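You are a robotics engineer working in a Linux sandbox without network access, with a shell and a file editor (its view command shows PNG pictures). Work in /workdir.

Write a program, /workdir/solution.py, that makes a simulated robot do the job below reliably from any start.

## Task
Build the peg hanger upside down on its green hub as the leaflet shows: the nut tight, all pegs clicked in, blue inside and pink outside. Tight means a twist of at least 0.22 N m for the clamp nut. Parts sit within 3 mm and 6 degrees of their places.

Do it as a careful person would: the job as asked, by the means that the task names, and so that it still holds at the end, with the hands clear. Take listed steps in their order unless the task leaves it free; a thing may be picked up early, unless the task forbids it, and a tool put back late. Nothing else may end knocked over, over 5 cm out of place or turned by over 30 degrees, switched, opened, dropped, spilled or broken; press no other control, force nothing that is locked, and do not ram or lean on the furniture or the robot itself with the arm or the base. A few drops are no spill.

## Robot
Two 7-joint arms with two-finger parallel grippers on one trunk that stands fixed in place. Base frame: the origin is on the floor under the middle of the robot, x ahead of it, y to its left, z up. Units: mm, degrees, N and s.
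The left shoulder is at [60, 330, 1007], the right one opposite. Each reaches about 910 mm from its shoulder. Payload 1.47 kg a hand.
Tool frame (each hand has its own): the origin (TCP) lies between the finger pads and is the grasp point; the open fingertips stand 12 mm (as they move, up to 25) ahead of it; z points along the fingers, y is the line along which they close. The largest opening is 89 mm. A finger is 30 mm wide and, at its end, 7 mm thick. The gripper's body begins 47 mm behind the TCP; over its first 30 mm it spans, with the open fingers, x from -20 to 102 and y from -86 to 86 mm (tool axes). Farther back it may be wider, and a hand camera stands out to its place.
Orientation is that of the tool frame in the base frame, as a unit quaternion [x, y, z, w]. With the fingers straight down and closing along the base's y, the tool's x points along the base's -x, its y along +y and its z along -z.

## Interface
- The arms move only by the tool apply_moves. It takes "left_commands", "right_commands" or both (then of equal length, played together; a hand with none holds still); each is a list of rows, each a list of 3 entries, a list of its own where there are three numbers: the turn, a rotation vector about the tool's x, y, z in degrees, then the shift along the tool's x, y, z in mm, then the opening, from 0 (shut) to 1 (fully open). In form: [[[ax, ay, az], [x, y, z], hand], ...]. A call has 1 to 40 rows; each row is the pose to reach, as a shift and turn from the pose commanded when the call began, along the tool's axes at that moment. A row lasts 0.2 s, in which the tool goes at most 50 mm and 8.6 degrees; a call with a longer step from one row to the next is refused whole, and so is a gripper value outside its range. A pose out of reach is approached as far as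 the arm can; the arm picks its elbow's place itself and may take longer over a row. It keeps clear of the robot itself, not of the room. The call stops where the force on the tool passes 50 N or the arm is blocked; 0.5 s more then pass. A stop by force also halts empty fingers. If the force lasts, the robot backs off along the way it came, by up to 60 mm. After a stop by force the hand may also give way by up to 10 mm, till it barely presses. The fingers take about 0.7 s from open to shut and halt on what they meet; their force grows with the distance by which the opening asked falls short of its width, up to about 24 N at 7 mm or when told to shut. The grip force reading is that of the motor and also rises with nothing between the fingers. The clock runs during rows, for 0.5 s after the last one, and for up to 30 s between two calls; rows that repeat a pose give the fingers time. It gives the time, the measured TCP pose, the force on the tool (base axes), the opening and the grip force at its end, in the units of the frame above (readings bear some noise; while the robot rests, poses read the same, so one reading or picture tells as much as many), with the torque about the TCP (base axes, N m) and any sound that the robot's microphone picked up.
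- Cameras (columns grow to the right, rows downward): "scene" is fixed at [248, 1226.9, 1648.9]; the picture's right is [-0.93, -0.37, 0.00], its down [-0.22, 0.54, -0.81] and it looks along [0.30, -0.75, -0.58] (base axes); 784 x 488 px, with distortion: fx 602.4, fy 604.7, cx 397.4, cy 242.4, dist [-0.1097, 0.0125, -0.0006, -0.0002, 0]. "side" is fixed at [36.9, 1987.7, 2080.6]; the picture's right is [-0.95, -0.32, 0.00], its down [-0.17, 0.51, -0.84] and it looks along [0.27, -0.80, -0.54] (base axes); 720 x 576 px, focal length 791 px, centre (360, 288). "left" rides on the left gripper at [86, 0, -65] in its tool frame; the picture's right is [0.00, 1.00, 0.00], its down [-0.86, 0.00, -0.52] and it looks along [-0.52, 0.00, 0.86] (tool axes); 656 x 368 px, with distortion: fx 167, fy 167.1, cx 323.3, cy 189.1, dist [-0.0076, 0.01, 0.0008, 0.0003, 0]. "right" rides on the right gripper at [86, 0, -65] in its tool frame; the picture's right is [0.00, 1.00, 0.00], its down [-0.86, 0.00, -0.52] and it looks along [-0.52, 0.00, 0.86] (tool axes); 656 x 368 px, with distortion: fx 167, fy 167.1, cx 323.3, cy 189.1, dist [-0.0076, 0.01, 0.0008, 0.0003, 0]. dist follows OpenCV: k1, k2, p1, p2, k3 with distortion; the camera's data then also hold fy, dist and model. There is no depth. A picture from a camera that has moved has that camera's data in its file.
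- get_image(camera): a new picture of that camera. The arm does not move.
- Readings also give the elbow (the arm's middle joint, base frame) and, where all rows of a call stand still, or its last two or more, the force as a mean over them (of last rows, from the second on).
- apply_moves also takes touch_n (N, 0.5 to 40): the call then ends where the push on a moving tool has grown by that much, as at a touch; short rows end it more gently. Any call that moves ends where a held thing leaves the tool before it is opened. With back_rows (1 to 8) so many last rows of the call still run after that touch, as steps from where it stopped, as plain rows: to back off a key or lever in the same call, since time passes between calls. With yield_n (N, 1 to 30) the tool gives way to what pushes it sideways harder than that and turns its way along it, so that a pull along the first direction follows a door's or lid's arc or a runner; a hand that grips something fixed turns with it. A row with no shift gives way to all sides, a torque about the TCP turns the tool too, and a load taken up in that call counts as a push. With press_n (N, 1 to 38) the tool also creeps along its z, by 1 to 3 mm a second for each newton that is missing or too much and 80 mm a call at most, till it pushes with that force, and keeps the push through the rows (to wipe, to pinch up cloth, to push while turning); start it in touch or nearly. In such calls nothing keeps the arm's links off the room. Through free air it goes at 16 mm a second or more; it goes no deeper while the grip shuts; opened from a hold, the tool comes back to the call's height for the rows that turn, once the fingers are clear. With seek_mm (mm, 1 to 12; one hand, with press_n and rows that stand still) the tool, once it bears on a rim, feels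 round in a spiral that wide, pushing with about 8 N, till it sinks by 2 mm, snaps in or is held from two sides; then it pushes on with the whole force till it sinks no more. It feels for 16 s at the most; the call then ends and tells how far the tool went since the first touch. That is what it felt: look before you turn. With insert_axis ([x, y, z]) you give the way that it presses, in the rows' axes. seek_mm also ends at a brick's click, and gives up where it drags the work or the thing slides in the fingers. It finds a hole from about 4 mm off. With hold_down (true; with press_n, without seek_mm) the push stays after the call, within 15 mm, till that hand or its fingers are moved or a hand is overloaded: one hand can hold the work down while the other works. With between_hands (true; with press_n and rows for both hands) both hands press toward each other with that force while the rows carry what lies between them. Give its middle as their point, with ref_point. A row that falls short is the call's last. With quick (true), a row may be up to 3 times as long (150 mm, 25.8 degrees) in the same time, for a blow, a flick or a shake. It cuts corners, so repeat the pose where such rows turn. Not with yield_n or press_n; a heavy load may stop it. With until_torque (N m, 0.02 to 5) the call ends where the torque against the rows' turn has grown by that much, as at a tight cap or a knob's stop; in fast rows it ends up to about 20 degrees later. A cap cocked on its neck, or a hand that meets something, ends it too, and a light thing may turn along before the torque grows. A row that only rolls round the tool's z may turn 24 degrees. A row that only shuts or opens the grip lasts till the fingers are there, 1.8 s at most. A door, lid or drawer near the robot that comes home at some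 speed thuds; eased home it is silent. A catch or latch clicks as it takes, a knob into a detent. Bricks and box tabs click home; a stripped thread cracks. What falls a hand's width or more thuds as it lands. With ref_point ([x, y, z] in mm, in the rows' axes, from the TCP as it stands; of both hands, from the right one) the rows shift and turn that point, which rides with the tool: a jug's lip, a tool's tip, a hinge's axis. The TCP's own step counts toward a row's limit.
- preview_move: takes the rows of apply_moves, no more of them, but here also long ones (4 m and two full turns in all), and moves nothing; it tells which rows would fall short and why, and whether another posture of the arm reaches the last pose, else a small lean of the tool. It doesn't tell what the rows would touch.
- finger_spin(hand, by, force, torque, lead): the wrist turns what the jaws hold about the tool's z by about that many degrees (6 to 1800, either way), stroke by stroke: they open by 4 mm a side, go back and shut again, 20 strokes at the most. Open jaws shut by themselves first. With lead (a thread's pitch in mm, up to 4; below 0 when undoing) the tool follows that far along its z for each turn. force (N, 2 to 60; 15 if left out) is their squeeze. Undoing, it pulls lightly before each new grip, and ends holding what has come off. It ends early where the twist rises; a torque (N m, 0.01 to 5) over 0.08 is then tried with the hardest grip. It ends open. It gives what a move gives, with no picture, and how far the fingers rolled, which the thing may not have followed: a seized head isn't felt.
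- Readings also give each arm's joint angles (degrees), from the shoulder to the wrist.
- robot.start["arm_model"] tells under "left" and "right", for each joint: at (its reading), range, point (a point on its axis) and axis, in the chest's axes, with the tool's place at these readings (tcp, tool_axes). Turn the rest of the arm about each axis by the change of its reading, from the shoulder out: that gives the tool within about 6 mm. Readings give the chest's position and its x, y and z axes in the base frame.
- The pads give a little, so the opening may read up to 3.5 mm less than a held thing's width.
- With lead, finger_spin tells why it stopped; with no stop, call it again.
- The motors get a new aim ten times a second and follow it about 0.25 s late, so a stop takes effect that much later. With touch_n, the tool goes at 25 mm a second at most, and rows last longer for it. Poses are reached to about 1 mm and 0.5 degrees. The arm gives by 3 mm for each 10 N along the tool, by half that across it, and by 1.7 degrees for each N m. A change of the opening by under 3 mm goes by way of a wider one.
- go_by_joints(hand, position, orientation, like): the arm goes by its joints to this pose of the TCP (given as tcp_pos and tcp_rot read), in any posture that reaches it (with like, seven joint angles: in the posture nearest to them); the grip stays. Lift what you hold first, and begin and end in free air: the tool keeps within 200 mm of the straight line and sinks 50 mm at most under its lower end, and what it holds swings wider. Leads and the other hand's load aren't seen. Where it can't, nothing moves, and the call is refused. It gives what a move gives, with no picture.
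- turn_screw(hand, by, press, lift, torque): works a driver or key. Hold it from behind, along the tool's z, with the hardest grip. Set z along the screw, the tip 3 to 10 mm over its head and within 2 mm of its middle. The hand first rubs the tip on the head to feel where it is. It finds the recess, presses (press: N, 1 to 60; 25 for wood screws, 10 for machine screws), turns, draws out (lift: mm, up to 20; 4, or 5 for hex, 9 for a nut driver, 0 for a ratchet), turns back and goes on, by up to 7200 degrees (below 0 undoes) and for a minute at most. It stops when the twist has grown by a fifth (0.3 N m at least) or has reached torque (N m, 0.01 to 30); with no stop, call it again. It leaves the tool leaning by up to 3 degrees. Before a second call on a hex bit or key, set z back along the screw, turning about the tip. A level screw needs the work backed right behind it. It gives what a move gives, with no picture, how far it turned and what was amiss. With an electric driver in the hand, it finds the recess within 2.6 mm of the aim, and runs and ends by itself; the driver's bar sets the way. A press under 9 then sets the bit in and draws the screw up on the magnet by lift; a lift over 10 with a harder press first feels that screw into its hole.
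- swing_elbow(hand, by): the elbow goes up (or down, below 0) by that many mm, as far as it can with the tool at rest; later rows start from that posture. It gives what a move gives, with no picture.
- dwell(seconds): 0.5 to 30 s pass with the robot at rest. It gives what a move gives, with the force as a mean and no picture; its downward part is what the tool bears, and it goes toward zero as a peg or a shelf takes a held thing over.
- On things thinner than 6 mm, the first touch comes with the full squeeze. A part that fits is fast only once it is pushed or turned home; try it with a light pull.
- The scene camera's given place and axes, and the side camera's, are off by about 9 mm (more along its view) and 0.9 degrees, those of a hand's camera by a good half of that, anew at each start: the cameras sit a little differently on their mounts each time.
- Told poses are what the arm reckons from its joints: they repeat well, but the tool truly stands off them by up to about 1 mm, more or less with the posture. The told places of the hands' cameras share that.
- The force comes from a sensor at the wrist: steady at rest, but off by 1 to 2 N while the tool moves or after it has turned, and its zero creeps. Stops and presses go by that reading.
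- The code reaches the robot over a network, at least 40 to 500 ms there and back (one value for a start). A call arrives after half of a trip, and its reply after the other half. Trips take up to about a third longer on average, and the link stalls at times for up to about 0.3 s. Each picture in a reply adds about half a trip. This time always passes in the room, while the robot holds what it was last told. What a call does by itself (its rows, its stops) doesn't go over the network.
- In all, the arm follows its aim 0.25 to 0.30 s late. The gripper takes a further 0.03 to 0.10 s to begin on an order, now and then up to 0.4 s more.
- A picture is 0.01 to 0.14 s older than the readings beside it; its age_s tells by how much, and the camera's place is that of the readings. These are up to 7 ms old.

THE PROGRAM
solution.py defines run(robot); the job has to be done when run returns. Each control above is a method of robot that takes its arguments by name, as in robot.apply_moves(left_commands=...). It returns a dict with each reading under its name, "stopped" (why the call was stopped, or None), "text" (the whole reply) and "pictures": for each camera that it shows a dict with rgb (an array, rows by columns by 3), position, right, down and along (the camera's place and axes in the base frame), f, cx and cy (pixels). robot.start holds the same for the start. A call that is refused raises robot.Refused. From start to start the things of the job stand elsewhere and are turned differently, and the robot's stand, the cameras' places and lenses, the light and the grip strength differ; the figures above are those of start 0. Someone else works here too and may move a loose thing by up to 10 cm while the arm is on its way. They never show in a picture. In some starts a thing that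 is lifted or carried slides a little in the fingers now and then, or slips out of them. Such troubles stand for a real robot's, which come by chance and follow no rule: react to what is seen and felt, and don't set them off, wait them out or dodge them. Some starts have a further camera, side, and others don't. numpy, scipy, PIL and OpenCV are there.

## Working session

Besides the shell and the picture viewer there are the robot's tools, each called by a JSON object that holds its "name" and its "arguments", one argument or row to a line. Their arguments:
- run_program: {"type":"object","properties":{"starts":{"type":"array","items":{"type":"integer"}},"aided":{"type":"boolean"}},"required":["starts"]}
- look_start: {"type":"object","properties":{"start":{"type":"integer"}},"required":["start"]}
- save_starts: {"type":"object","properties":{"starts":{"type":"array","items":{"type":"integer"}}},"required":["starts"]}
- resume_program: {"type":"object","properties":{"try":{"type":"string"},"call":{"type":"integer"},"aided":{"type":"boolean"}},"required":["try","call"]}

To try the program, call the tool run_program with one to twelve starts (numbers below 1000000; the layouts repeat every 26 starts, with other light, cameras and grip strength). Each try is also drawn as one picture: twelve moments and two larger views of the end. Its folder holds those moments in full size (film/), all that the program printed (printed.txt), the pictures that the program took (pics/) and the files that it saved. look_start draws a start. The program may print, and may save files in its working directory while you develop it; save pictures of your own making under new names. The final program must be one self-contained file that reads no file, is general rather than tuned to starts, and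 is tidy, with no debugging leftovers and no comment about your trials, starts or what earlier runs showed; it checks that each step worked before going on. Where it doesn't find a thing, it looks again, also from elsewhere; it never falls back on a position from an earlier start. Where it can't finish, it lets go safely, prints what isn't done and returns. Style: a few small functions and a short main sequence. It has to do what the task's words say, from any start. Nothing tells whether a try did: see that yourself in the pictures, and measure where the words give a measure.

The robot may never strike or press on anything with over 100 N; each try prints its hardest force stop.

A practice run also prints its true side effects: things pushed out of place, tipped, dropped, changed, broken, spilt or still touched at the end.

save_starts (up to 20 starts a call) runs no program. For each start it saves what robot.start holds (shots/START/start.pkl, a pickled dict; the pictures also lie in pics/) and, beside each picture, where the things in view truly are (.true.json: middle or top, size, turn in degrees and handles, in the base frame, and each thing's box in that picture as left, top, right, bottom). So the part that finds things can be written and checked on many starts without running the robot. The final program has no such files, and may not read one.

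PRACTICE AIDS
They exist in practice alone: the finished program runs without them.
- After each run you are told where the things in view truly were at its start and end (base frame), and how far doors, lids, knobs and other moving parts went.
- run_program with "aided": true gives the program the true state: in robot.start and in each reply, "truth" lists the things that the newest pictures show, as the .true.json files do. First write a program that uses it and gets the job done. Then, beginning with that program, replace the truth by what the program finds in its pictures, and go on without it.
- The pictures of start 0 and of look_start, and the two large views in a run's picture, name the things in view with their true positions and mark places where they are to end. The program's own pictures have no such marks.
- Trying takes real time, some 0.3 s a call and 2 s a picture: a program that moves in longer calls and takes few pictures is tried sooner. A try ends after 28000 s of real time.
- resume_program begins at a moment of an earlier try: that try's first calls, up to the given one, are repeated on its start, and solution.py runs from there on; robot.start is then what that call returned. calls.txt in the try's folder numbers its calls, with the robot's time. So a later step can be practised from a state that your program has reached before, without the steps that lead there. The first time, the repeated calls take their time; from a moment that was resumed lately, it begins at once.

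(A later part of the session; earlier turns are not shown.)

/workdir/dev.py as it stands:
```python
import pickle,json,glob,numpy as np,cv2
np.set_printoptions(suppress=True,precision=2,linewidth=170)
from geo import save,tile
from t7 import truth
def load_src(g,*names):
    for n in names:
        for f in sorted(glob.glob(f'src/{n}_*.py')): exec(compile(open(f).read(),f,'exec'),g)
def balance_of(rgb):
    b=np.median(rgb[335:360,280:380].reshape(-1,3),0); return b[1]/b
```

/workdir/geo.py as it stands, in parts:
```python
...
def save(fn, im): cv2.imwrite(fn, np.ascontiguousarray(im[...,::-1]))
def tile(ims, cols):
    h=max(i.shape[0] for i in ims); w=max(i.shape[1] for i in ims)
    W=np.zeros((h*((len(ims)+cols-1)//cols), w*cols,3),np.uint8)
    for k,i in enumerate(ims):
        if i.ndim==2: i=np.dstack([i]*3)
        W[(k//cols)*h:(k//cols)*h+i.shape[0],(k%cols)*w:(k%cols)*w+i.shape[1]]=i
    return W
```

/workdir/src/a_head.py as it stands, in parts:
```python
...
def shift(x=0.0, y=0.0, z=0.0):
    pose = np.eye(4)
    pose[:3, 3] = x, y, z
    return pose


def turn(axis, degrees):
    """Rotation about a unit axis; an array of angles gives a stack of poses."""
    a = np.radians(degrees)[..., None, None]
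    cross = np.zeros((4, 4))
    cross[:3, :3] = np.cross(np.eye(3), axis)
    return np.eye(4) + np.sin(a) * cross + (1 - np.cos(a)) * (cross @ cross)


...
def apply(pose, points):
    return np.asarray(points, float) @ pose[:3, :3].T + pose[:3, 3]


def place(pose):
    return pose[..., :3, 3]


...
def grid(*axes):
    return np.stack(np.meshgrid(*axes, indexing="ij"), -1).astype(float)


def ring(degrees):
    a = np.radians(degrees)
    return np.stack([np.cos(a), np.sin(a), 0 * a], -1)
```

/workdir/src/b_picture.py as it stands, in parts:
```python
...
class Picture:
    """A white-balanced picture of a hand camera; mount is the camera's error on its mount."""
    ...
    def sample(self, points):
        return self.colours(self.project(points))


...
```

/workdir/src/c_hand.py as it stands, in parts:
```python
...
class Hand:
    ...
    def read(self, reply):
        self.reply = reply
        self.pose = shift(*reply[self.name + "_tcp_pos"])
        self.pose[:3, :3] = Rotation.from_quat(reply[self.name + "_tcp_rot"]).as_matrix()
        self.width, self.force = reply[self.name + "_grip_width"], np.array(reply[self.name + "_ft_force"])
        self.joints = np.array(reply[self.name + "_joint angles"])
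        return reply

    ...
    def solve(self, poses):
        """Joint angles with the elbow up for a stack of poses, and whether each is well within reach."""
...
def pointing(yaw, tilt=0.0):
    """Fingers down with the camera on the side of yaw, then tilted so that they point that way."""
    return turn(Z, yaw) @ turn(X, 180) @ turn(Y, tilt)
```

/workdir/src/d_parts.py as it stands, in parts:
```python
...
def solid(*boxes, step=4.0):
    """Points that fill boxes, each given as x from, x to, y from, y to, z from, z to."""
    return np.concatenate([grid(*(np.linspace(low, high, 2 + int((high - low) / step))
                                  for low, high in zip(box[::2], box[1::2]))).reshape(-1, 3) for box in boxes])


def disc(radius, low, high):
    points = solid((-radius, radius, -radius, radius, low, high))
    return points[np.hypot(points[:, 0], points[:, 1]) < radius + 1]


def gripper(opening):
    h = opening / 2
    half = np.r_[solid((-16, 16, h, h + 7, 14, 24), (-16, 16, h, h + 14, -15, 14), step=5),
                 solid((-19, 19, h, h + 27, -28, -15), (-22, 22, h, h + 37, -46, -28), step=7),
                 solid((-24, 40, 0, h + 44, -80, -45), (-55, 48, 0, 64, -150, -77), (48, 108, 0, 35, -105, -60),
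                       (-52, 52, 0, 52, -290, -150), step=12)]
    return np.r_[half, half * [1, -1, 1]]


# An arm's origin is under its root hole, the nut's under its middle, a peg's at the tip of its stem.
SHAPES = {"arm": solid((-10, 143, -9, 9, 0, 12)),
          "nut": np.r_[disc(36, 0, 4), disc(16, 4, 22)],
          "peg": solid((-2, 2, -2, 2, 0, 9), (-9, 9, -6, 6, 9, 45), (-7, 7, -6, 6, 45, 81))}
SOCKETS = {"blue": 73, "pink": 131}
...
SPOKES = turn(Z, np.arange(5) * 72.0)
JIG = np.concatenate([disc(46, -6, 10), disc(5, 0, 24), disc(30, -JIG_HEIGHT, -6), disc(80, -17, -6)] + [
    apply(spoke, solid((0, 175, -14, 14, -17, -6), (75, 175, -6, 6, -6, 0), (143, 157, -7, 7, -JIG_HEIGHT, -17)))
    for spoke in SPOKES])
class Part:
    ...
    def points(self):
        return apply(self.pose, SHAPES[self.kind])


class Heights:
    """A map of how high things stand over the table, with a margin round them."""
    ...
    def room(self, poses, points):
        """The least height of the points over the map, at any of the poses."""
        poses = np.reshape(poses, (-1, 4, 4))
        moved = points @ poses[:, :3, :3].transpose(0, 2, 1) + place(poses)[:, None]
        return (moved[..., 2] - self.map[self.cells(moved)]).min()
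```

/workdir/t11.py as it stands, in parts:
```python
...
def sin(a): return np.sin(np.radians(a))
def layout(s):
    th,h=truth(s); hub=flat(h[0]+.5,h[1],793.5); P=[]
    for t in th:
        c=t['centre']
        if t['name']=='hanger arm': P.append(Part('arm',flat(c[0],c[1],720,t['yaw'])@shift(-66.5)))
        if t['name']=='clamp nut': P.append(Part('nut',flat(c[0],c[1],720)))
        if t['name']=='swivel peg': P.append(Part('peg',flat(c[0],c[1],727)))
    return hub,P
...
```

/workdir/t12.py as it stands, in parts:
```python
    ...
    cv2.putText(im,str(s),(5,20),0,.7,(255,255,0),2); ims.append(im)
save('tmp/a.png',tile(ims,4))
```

View /workdir/tmp/g.png

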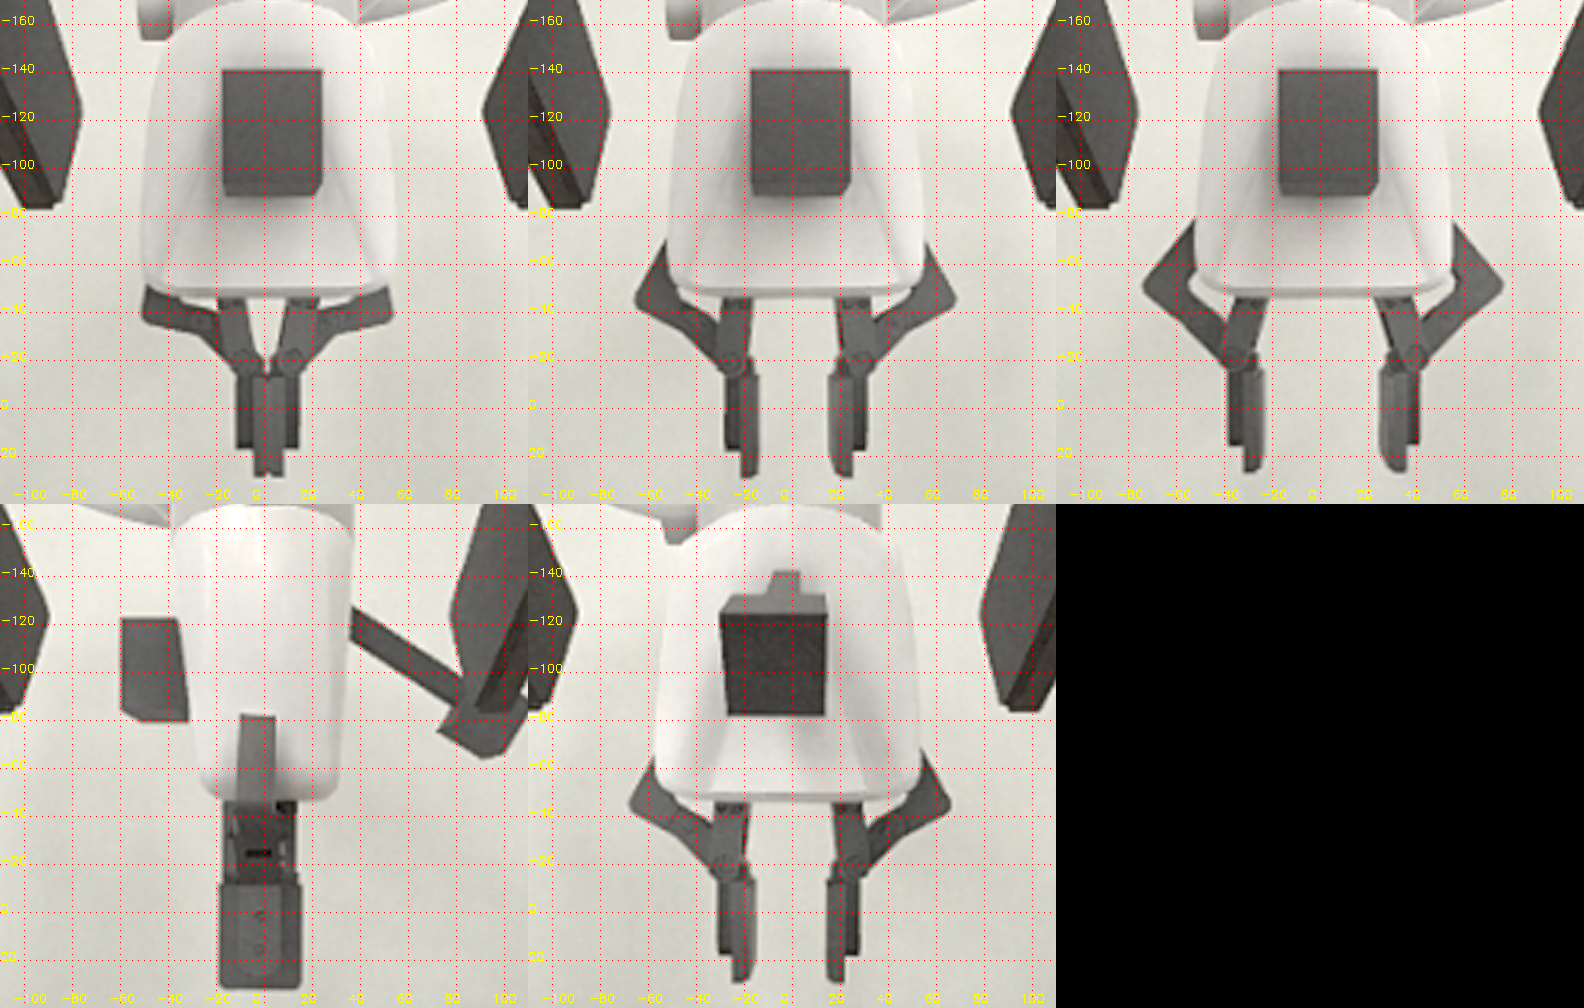

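```bash
cd /workdir
python - <<'EOF'
s=open('/workdir/src/d_parts.py').read()
a=s.index('def gripper'); b=s.index("# An arm's origin")
s=s[:a]+'''def gripper(opening):
    """Points of the gripper, the camera and the wrist in the tool frame."""
    h = opening / 2
    link = solid((-8, 8, 0, 38, -8, 0), step=6)
    link[:, 2] -= link[:, 1] * (0.5 + opening / 150)
    half = np.r_[solid((-15, 15, h, h + 7, 14, 24), (-15, 15, h, h + 13, -15, 14), (-15, 15, h, h + 16, -47, -15), step=6),
                 link + [0, h + 15, -16],
                 solid((-25, 32, 0, 55, -80, -46), (-38, 38, 0, 55, -170, -80), (-58, -30, 0, 19, -125, -78),
                       (38, 110, 0, 18, -125, -88), (70, 110, 0, 18, -88, -62), (-52, 52, 0, 52, -290, -150), step=11)]
    return np.r_[half, half * [1, -1, 1]]


'''+s[b:]
s=s.replace("disc(80, -17, -6)]","solid((-60, 60, -60, 60, -17, -6))]")
open('/workdir/src/d_parts.py','w').write(s)
EOF
cat > t14.py <<'EOF'
from t11 import *
import itertools,sys
def cos(a): return np.cos(np.radians(a))
C=[]
for x,side,t,r,w in itertools.product(range(-8,143,10),(180,0),(0,12,-12,24,-24,36,-36,48,58),(0,8,-8,16,-16),(0,15,-15,30,-30,45,-45)):
    C.append((abs(x-52)/20+abs(t)/8+(side==0)+abs(r)/2+abs(w)/5+10*(x<38),x,side,t,r,w))
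C.sort(); print(len(C))
def op(w): return round(18/cos(w)+30*np.tan(np.radians(abs(w)))+9)
g=np.array([shift(x,0,2.5+15*abs(sin(t))+(op(w)/2+7)*abs(sin(r)))@turn(Z,w)@pointing(side,t)@turn(X,r)@shift(z=-24) for _,x,side,t,r,w in C])
body={w:gripper(op(w)) for w in(0,15,30,45)}
for s in (2,3,7,11,12,16,20,22,23,25,21,15,10):
    hub,P=layout(s)
    pts=np.concatenate([apply(hub,JIG)]); 
    pts2=np.concatenate([pts]+[apply(hub@k@shift(27.5),SHAPES['arm']) for k in SPOKES])
    for p in P:
        if p.kind!='arm': continue
        res=[]
        for q in (pts,pts2):
            top=Heights(np.concatenate([q]+[o.points() for o in P if o is not p]),720); f=None
            for i0 in range(0,len(C),600):
                T=p.pose@g[i0:i0+600]; ok=np.array([h.solve(T)[1] for h in H])
                for i in np.flatnonzero(ok.any(0)):
                    if top.room(T[i],body[abs(C[i0+i][5])])>1.5: f=('LR'[ok[:,i].argmax()],)+C[i0+i][1:]; break
                if f: break
            res.append(f)
        if any(r is None or r[4] or r[5] or abs(r[3])>30 or r[1]<38 for r in res): print(s,(p.pose@shift(66.5))[:2,3].round(),res)
EOF
time python t14.py
```

```text
10080
2 [479. 130.] [('R', 52, 180, 0, 8, 0), ('L', 82, 180, 0, 0, 15)]
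3 [399. 168.] [('L', 52, 180, 0, -8, 0), ('L', 52, 180, 0, -8, 0)]
7 [869. 300.] [('L', 52, 0, 36, 0, -45), ('L', 52, 0, 36, 0, -45)]
7 [806. 216.] [('L', 52, 180, 0, 8, 0), ('L', 52, 180, 0, 8, 0)]
11 [713. 118.] [('L', 102, 180, 0, -8, 0), ('L', 102, 180, 12, -8, -15)]
11 [832. 352.] [('L', 52, 180, 0, 16, 0), ('L', 52, 180, 0, 16, 0)]
12 [733. 113.] [('L', 142, 180, 24, 8, -15), ('L', 142, 180, 48, 8, 0)]
16 [742. 123.] [('L', 72, 180, 12, -8, 15), ('L', 142, 180, 48, 0, 0)]
20 [862. 359.] [('L', 52, 180, 12, -16, -15), ('L', 52, 180, 12, -16, -15)]
22 [ 823. -139.] [('R', 62, 180, 24, 0, 0), ('R', 42, 180, 24, 0, -15)]
23 [781. 175.] [('L', 82, 180, 0, -8, 0), ('L', 82, 180, 0, -8, 0)]
25 [657. 118.] [('L', 52, 0, 0, -8, 0), ('L', 62, 0, 0, -8, 0)]
25 [771. 138.] [('L', 2, 180, 0, 0, 0), ('L', 2, 180, 0, 0, 0)]
21 [527. 209.] [('L', 122, 180, 0, 8, 0), ('L', 42, 180, -12, 0, -30)]
real	0m19.906s
user	0m20.027s
sys	0m0.060s
```

```bash
cd /workdir && cat > t15.py <<'EOF'
from t11 import *
import itertools,sys
C=sorted((abs(t)/8+(z-45)/10,z,side,t) for z,side,t in itertools.product((45,55,65,75,85),(0,180),(0,8,-8,16,-16,24,-24,32,40,48,56)))
g=np.array([shift(z=z)@pointing(side,t) for _,z,side,t in C]); body=gripper(26)
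seen=set()
for s in range(26):
    hub,P=layout(s); key=tuple((place(hub)[:2]/10).round())
    if key in seen: continue
    seen.add(key)
    pegs=sorted([p for p in P if p.kind=='peg'],key=lambda p:(-p.pose[1,3],p.pose[0,3]))
    top=Heights(np.concatenate([apply(hub,JIG)]+[p.points() for p in pegs]),736)
    pick=np.array([[h.solve(p.pose@g)[1]&h.solve(shift(z=90)@p.pose@g)[1]&np.array([top.room(p.pose@x,body)>2 for x in g]) for p in pegs] for h in H])
    S={c:[hub@k@shift(27.5+r,0,5.5) for k in SPOKES] for c,r in SOCKETS.items()}
    line=f'{s} {place(hub)[:2].round()}'
    for c in S:
        pts=[apply(hub,JIG),apply(hub@shift(z=12),SHAPES['nut'])]+[apply(hub@k@shift(27.5),SHAPES['arm']) for k in SPOKES]+[apply(q,SHAPES['peg']) for cc in (('blue',) if c=='blue' else S) for q in S[cc]]
        top=Heights(np.concatenate(pts),720); line+=' || '
        for q in S[c]:
            for yaws in((0,180),(20,-20,160,200),range(0,360,15)):
                ok=np.zeros((2,len(C)),bool)
                for y in yaws:
                    T=q@turn(Z,y)@g; free=np.array([top.room(x,body)>2 for x in T])
                    ok|=np.array([h.solve(T)[1]&h.solve(shift(z=30)@T)[1]&free for h in H])
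                both=pick&ok[:,None]
                if both.any(): break
            b=both.any((0,1)).argmax()
            line+=f" {'' if len(yaws)==2 else '~'*len(yaws[:5])}{both.any((0,2)).sum()}:{C[b][1]},{abs(C[b][3])}"
    print(line)
EOF
time python t15.py
```

```text
0 [642. 100.] ||  10:55,8 10:55,0 10:55,0 10:55,0 10:55,0 ||  10:55,16 10:55,0 10:55,0 10:55,0 10:55,0
1 [642.  50.] ||  10:55,16 10:55,16 10:55,0 10:55,0 10:55,0 ||  10:55,24 10:55,16 10:55,0 10:55,0 10:55,0
2 [542.   0.] ||  10:55,0 10:55,0 10:55,0 10:55,0 10:55,0 ||  10:55,8 10:55,8 10:55,0 10:55,0 10:55,0
3 [442.  50.] ||  10:55,0 10:55,0 10:55,0 10:55,0 10:55,0 ||  10:55,0 10:55,0 10:55,0 10:55,0 10:55,0
4 [642.   0.] ||  10:55,16 10:55,16 10:55,0 10:55,0 10:55,0 ||  10:55,32 10:45,32 10:55,0 10:55,0 10:55,0
5 [542. 100.] ||  10:55,0 10:55,0 10:55,0 10:55,0 10:55,0 ||  10:55,0 10:55,0 10:55,0 10:55,0 10:55,0
6 [492.   0.] ||  10:55,0 10:55,0 10:55,0 10:55,0 10:55,0 ||  10:55,0 10:55,0 10:55,0 10:55,0 10:55,0
7 [692.   0.] ||  10:45,32 10:45,32 10:55,0 10:55,0 10:55,0 ||  9:75,48 9:65,40 10:55,0 10:55,0 10:55,0
8 [542.  50.] ||  10:55,0 10:55,0 10:55,0 10:55,0 10:55,0 ||  10:55,0 10:55,0 10:55,0 10:55,0 10:55,0
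9 [642. 150.] ||  10:55,0 10:55,0 9:55,0 10:55,0 10:55,0 ||  9:55,16 9:55,0 9:55,0 10:55,0 10:55,8
10 [592. -50.] ||  10:55,0 10:55,0 10:55,0 10:55,0 10:55,0 ||  10:55,16 10:55,8 10:55,0 10:55,0 10:55,0
14 [642. -50.] ||  10:55,8 10:55,8 10:55,0 10:55,0 10:55,0 ||  10:55,24 10:55,16 10:55,0 10:55,0 10:55,0
17 [592.   0.] ||  10:55,8 10:55,0 10:55,0 10:55,0 10:55,0 ||  10:55,16 10:55,16 10:55,0 10:55,0 10:55,0
18 [592. 150.] ||  10:55,0 10:55,0 10:55,0 10:55,0 10:55,0 ||  10:55,8 10:55,0 10:55,0 10:55,0 10:55,0
20 [692. 100.] ||  10:55,16 10:55,8 6:55,8 10:55,0 6:55,16 ||  6:55,32 6:55,8 6:55,8 10:55,0 6:55,24
22 [692. -50.] ||  10:45,32 10:45,32 10:55,0 10:55,0 10:55,0 ||  10:65,40 10:55,32 10:55,0 10:55,0 10:55,0
real	0m43.185s
user	0m43.185s
sys	0m0.086s
```

```bash
cd /workdir && cat > t16.py <<'EOF'
from t11 import *
cal=pickle.load(open('tmp/cal.pkl','rb'))
for s in (0,3,7,11,12,22):
    hub,P=layout(s); st=pickle.load(open(f'shots/{s}/start.pkl','rb'))
    for n in('left','right'):
        L=pickle.load(open(f'runs/005_start{s}/{n}_log.pkl','rb')); out=[];out2=[]
        for l in L:
            p=Picture(l['pic'],np.ones(3),cal[s,n][:6],None); raw=l['pic']['rgb'].astype(np.float32); gain=p.rgb.mean()/raw.mean(); p.rgb=raw
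            c=p.sample(apply(hub,ring(np.arange(0,360,6.))*18)); out.append(np.median(c,0)); out2.append(gain)
        out=np.array(out); l=np.log(out+6)
        r=np.concatenate([x['pic']['rgb'][:300].reshape(-1,3)[::5] for x in L[:2]])*balance_of(st['pictures'][n]['rgb']); b=np.median(r[r[:,0]>1.3*r[:,2]+3],0)
        w=np.concatenate([Picture(x['pic'],balance_of(st['pictures'][n]['rgb']),cal[s,n][:6],None).sample(np.concatenate([apply(q.pose,[[30,0,12],[45,0,12],[100,0,12]]) for q in P if q.kind=='arm'])) for x in L[:2]]); w=w[w.min(1)>100]; w=np.median(w/w[:,1:2],0)
        print(s,n[0],'hubG',out[:,1].astype(int),'gain',np.round(out2,1)[[0,1,3,5,9,10]],'table',b.round(),(b/b[1]).round(2),'white',w,'white/table',w/(b/b[1]))
EOF
python t16.py
```

```text
0 l hubG [122 120 100 103 109 106  92  98 107 102 116 123   0] gain [1.  1.1 1.  1.1 1.1 1. ] table [77. 59. 45.] [1.31 1.   0.77] white [1.01 1.   0.96] white/table [0.77 1.   1.25]
0 r hubG [126 133 109 140 139 114 121 122 130 141 134   0 131] gain [1.1 1.  1.  1.  0.9 1.2] table [80. 60. 45.] [1.33 1.   0.75] white [1.04 1.   0.97] white/table [0.78 1.   1.29]
3 l hubG [111 110 106 100  91 104  97 105 102 102 115 104   0] gain [1.  1.2 1.  1.1 1.1 1. ] table [71. 54. 42.] [1.31 1.   0.78] white [0.99 1.   0.98] white/table [0.76 1.   1.26]
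3 r hubG [140 144 107 116 121 108 109 114 107 119 141   0 103] gain [1.1 1.  1.  1.  1.1 1.1] table [77. 57. 43.] [1.35 1.   0.76] white [1.06 1.   0.97] white/table [0.78 1.   1.27]
7 l hubG [118 108  91  92  88 101  87  86 102 101 109 105   0] gain [1.  1.1 1.  1.1 1.1 1. ] table [70. 55. 43.] [1.28 1.   0.78] white [0.98 1.   1.01] white/table [0.76 1.   1.3 ]
7 r hubG [108 112  93 109 117  96 106 101 111 123 119   0  96] gain [1.2 1.1 1.2 1.  1.  1.2] table [72. 51. 37.] [1.41 1.   0.73] white [1.08 1.   0.94] white/table [0.76 1.   1.28]
11 l hubG [144 143 110 110 106 114 114 114 129 120 131 126   0] gain [0.9 0.9 0.9 1.  0.9 0.9] table [95. 73. 56.] [1.31 1.   0.77] white [1.02 1.   0.94] white/table [0.78 1.   1.22]
11 r hubG [ 99  97  93 102 108  98  99  93  96 107 111   0  98] gain [1.3 1.3 1.2 1.1 1.1 1.3] table [64. 47. 35.] [1.36 1.   0.75] white [1.03 1.   0.95] white/table [0.76 1.   1.26]
12 l hubG [120 130 106 109 119 119 105  95 109 111 118 114   0] gain [1.1 1.1 1.  1.1 1.1 1.1] table [79. 60. 47.] [1.31 1.   0.78] white [1.02 1.   0.97] white/table [0.77 1.   1.24]
12 r hubG [143 146 128 122 125 118 120 125 122 134 138   0 139] gain [0.9 0.9 1.1 1.  0.9 1.1] table [88. 65. 49.] [1.36 1.   0.75] white [1.05 1.   0.95] white/table [0.77 1.   1.26]
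22 l hubG [133 145 106  99 107 101 106 109 124 125 141 124   0] gain [1.  0.9 1.1 1.  0.9 0.9] table [88. 70. 58.] [1.26 1.   0.82] white [0.97 1.   1.02] white/table [0.77 1.   1.24]
22 r hubG [153 143 148 145 166 130 144 143 138 142 164   0 149] gain [0.8 0.9 0.9 0.8 0.8 0.9] table [94. 72. 56.] [1.31 1.   0.78] white [1.01 1.   0.96] white/table [0.77 1.   1.23]
```

```bash
cd /workdir && cat > t17.py <<'EOF'
from t11 import *
ims=[]
for s in range(0,26):
    hub,P=layout(s); st=pickle.load(open(f'shots/{s}/start.pkl','rb'))
    p=Picture(st['pictures']['scene'],np.ones(3),np.zeros(6),None)
    g=grid(np.arange(520,-330,-4.5),np.arange(800,-560,-4.5),[0])[:,:,0]+[hub[0,3],hub[1,3],720]
    im=np.clip(p.sample(g),0,255).astype(np.uint8); cv2.putText(im,str(s),(5,20),0,.6,(255,255,0),2); ims.append(im)
save('tmp/a.png',tile(ims[:25],5))
EOF
python t17.py
```

```text
(no output)
```

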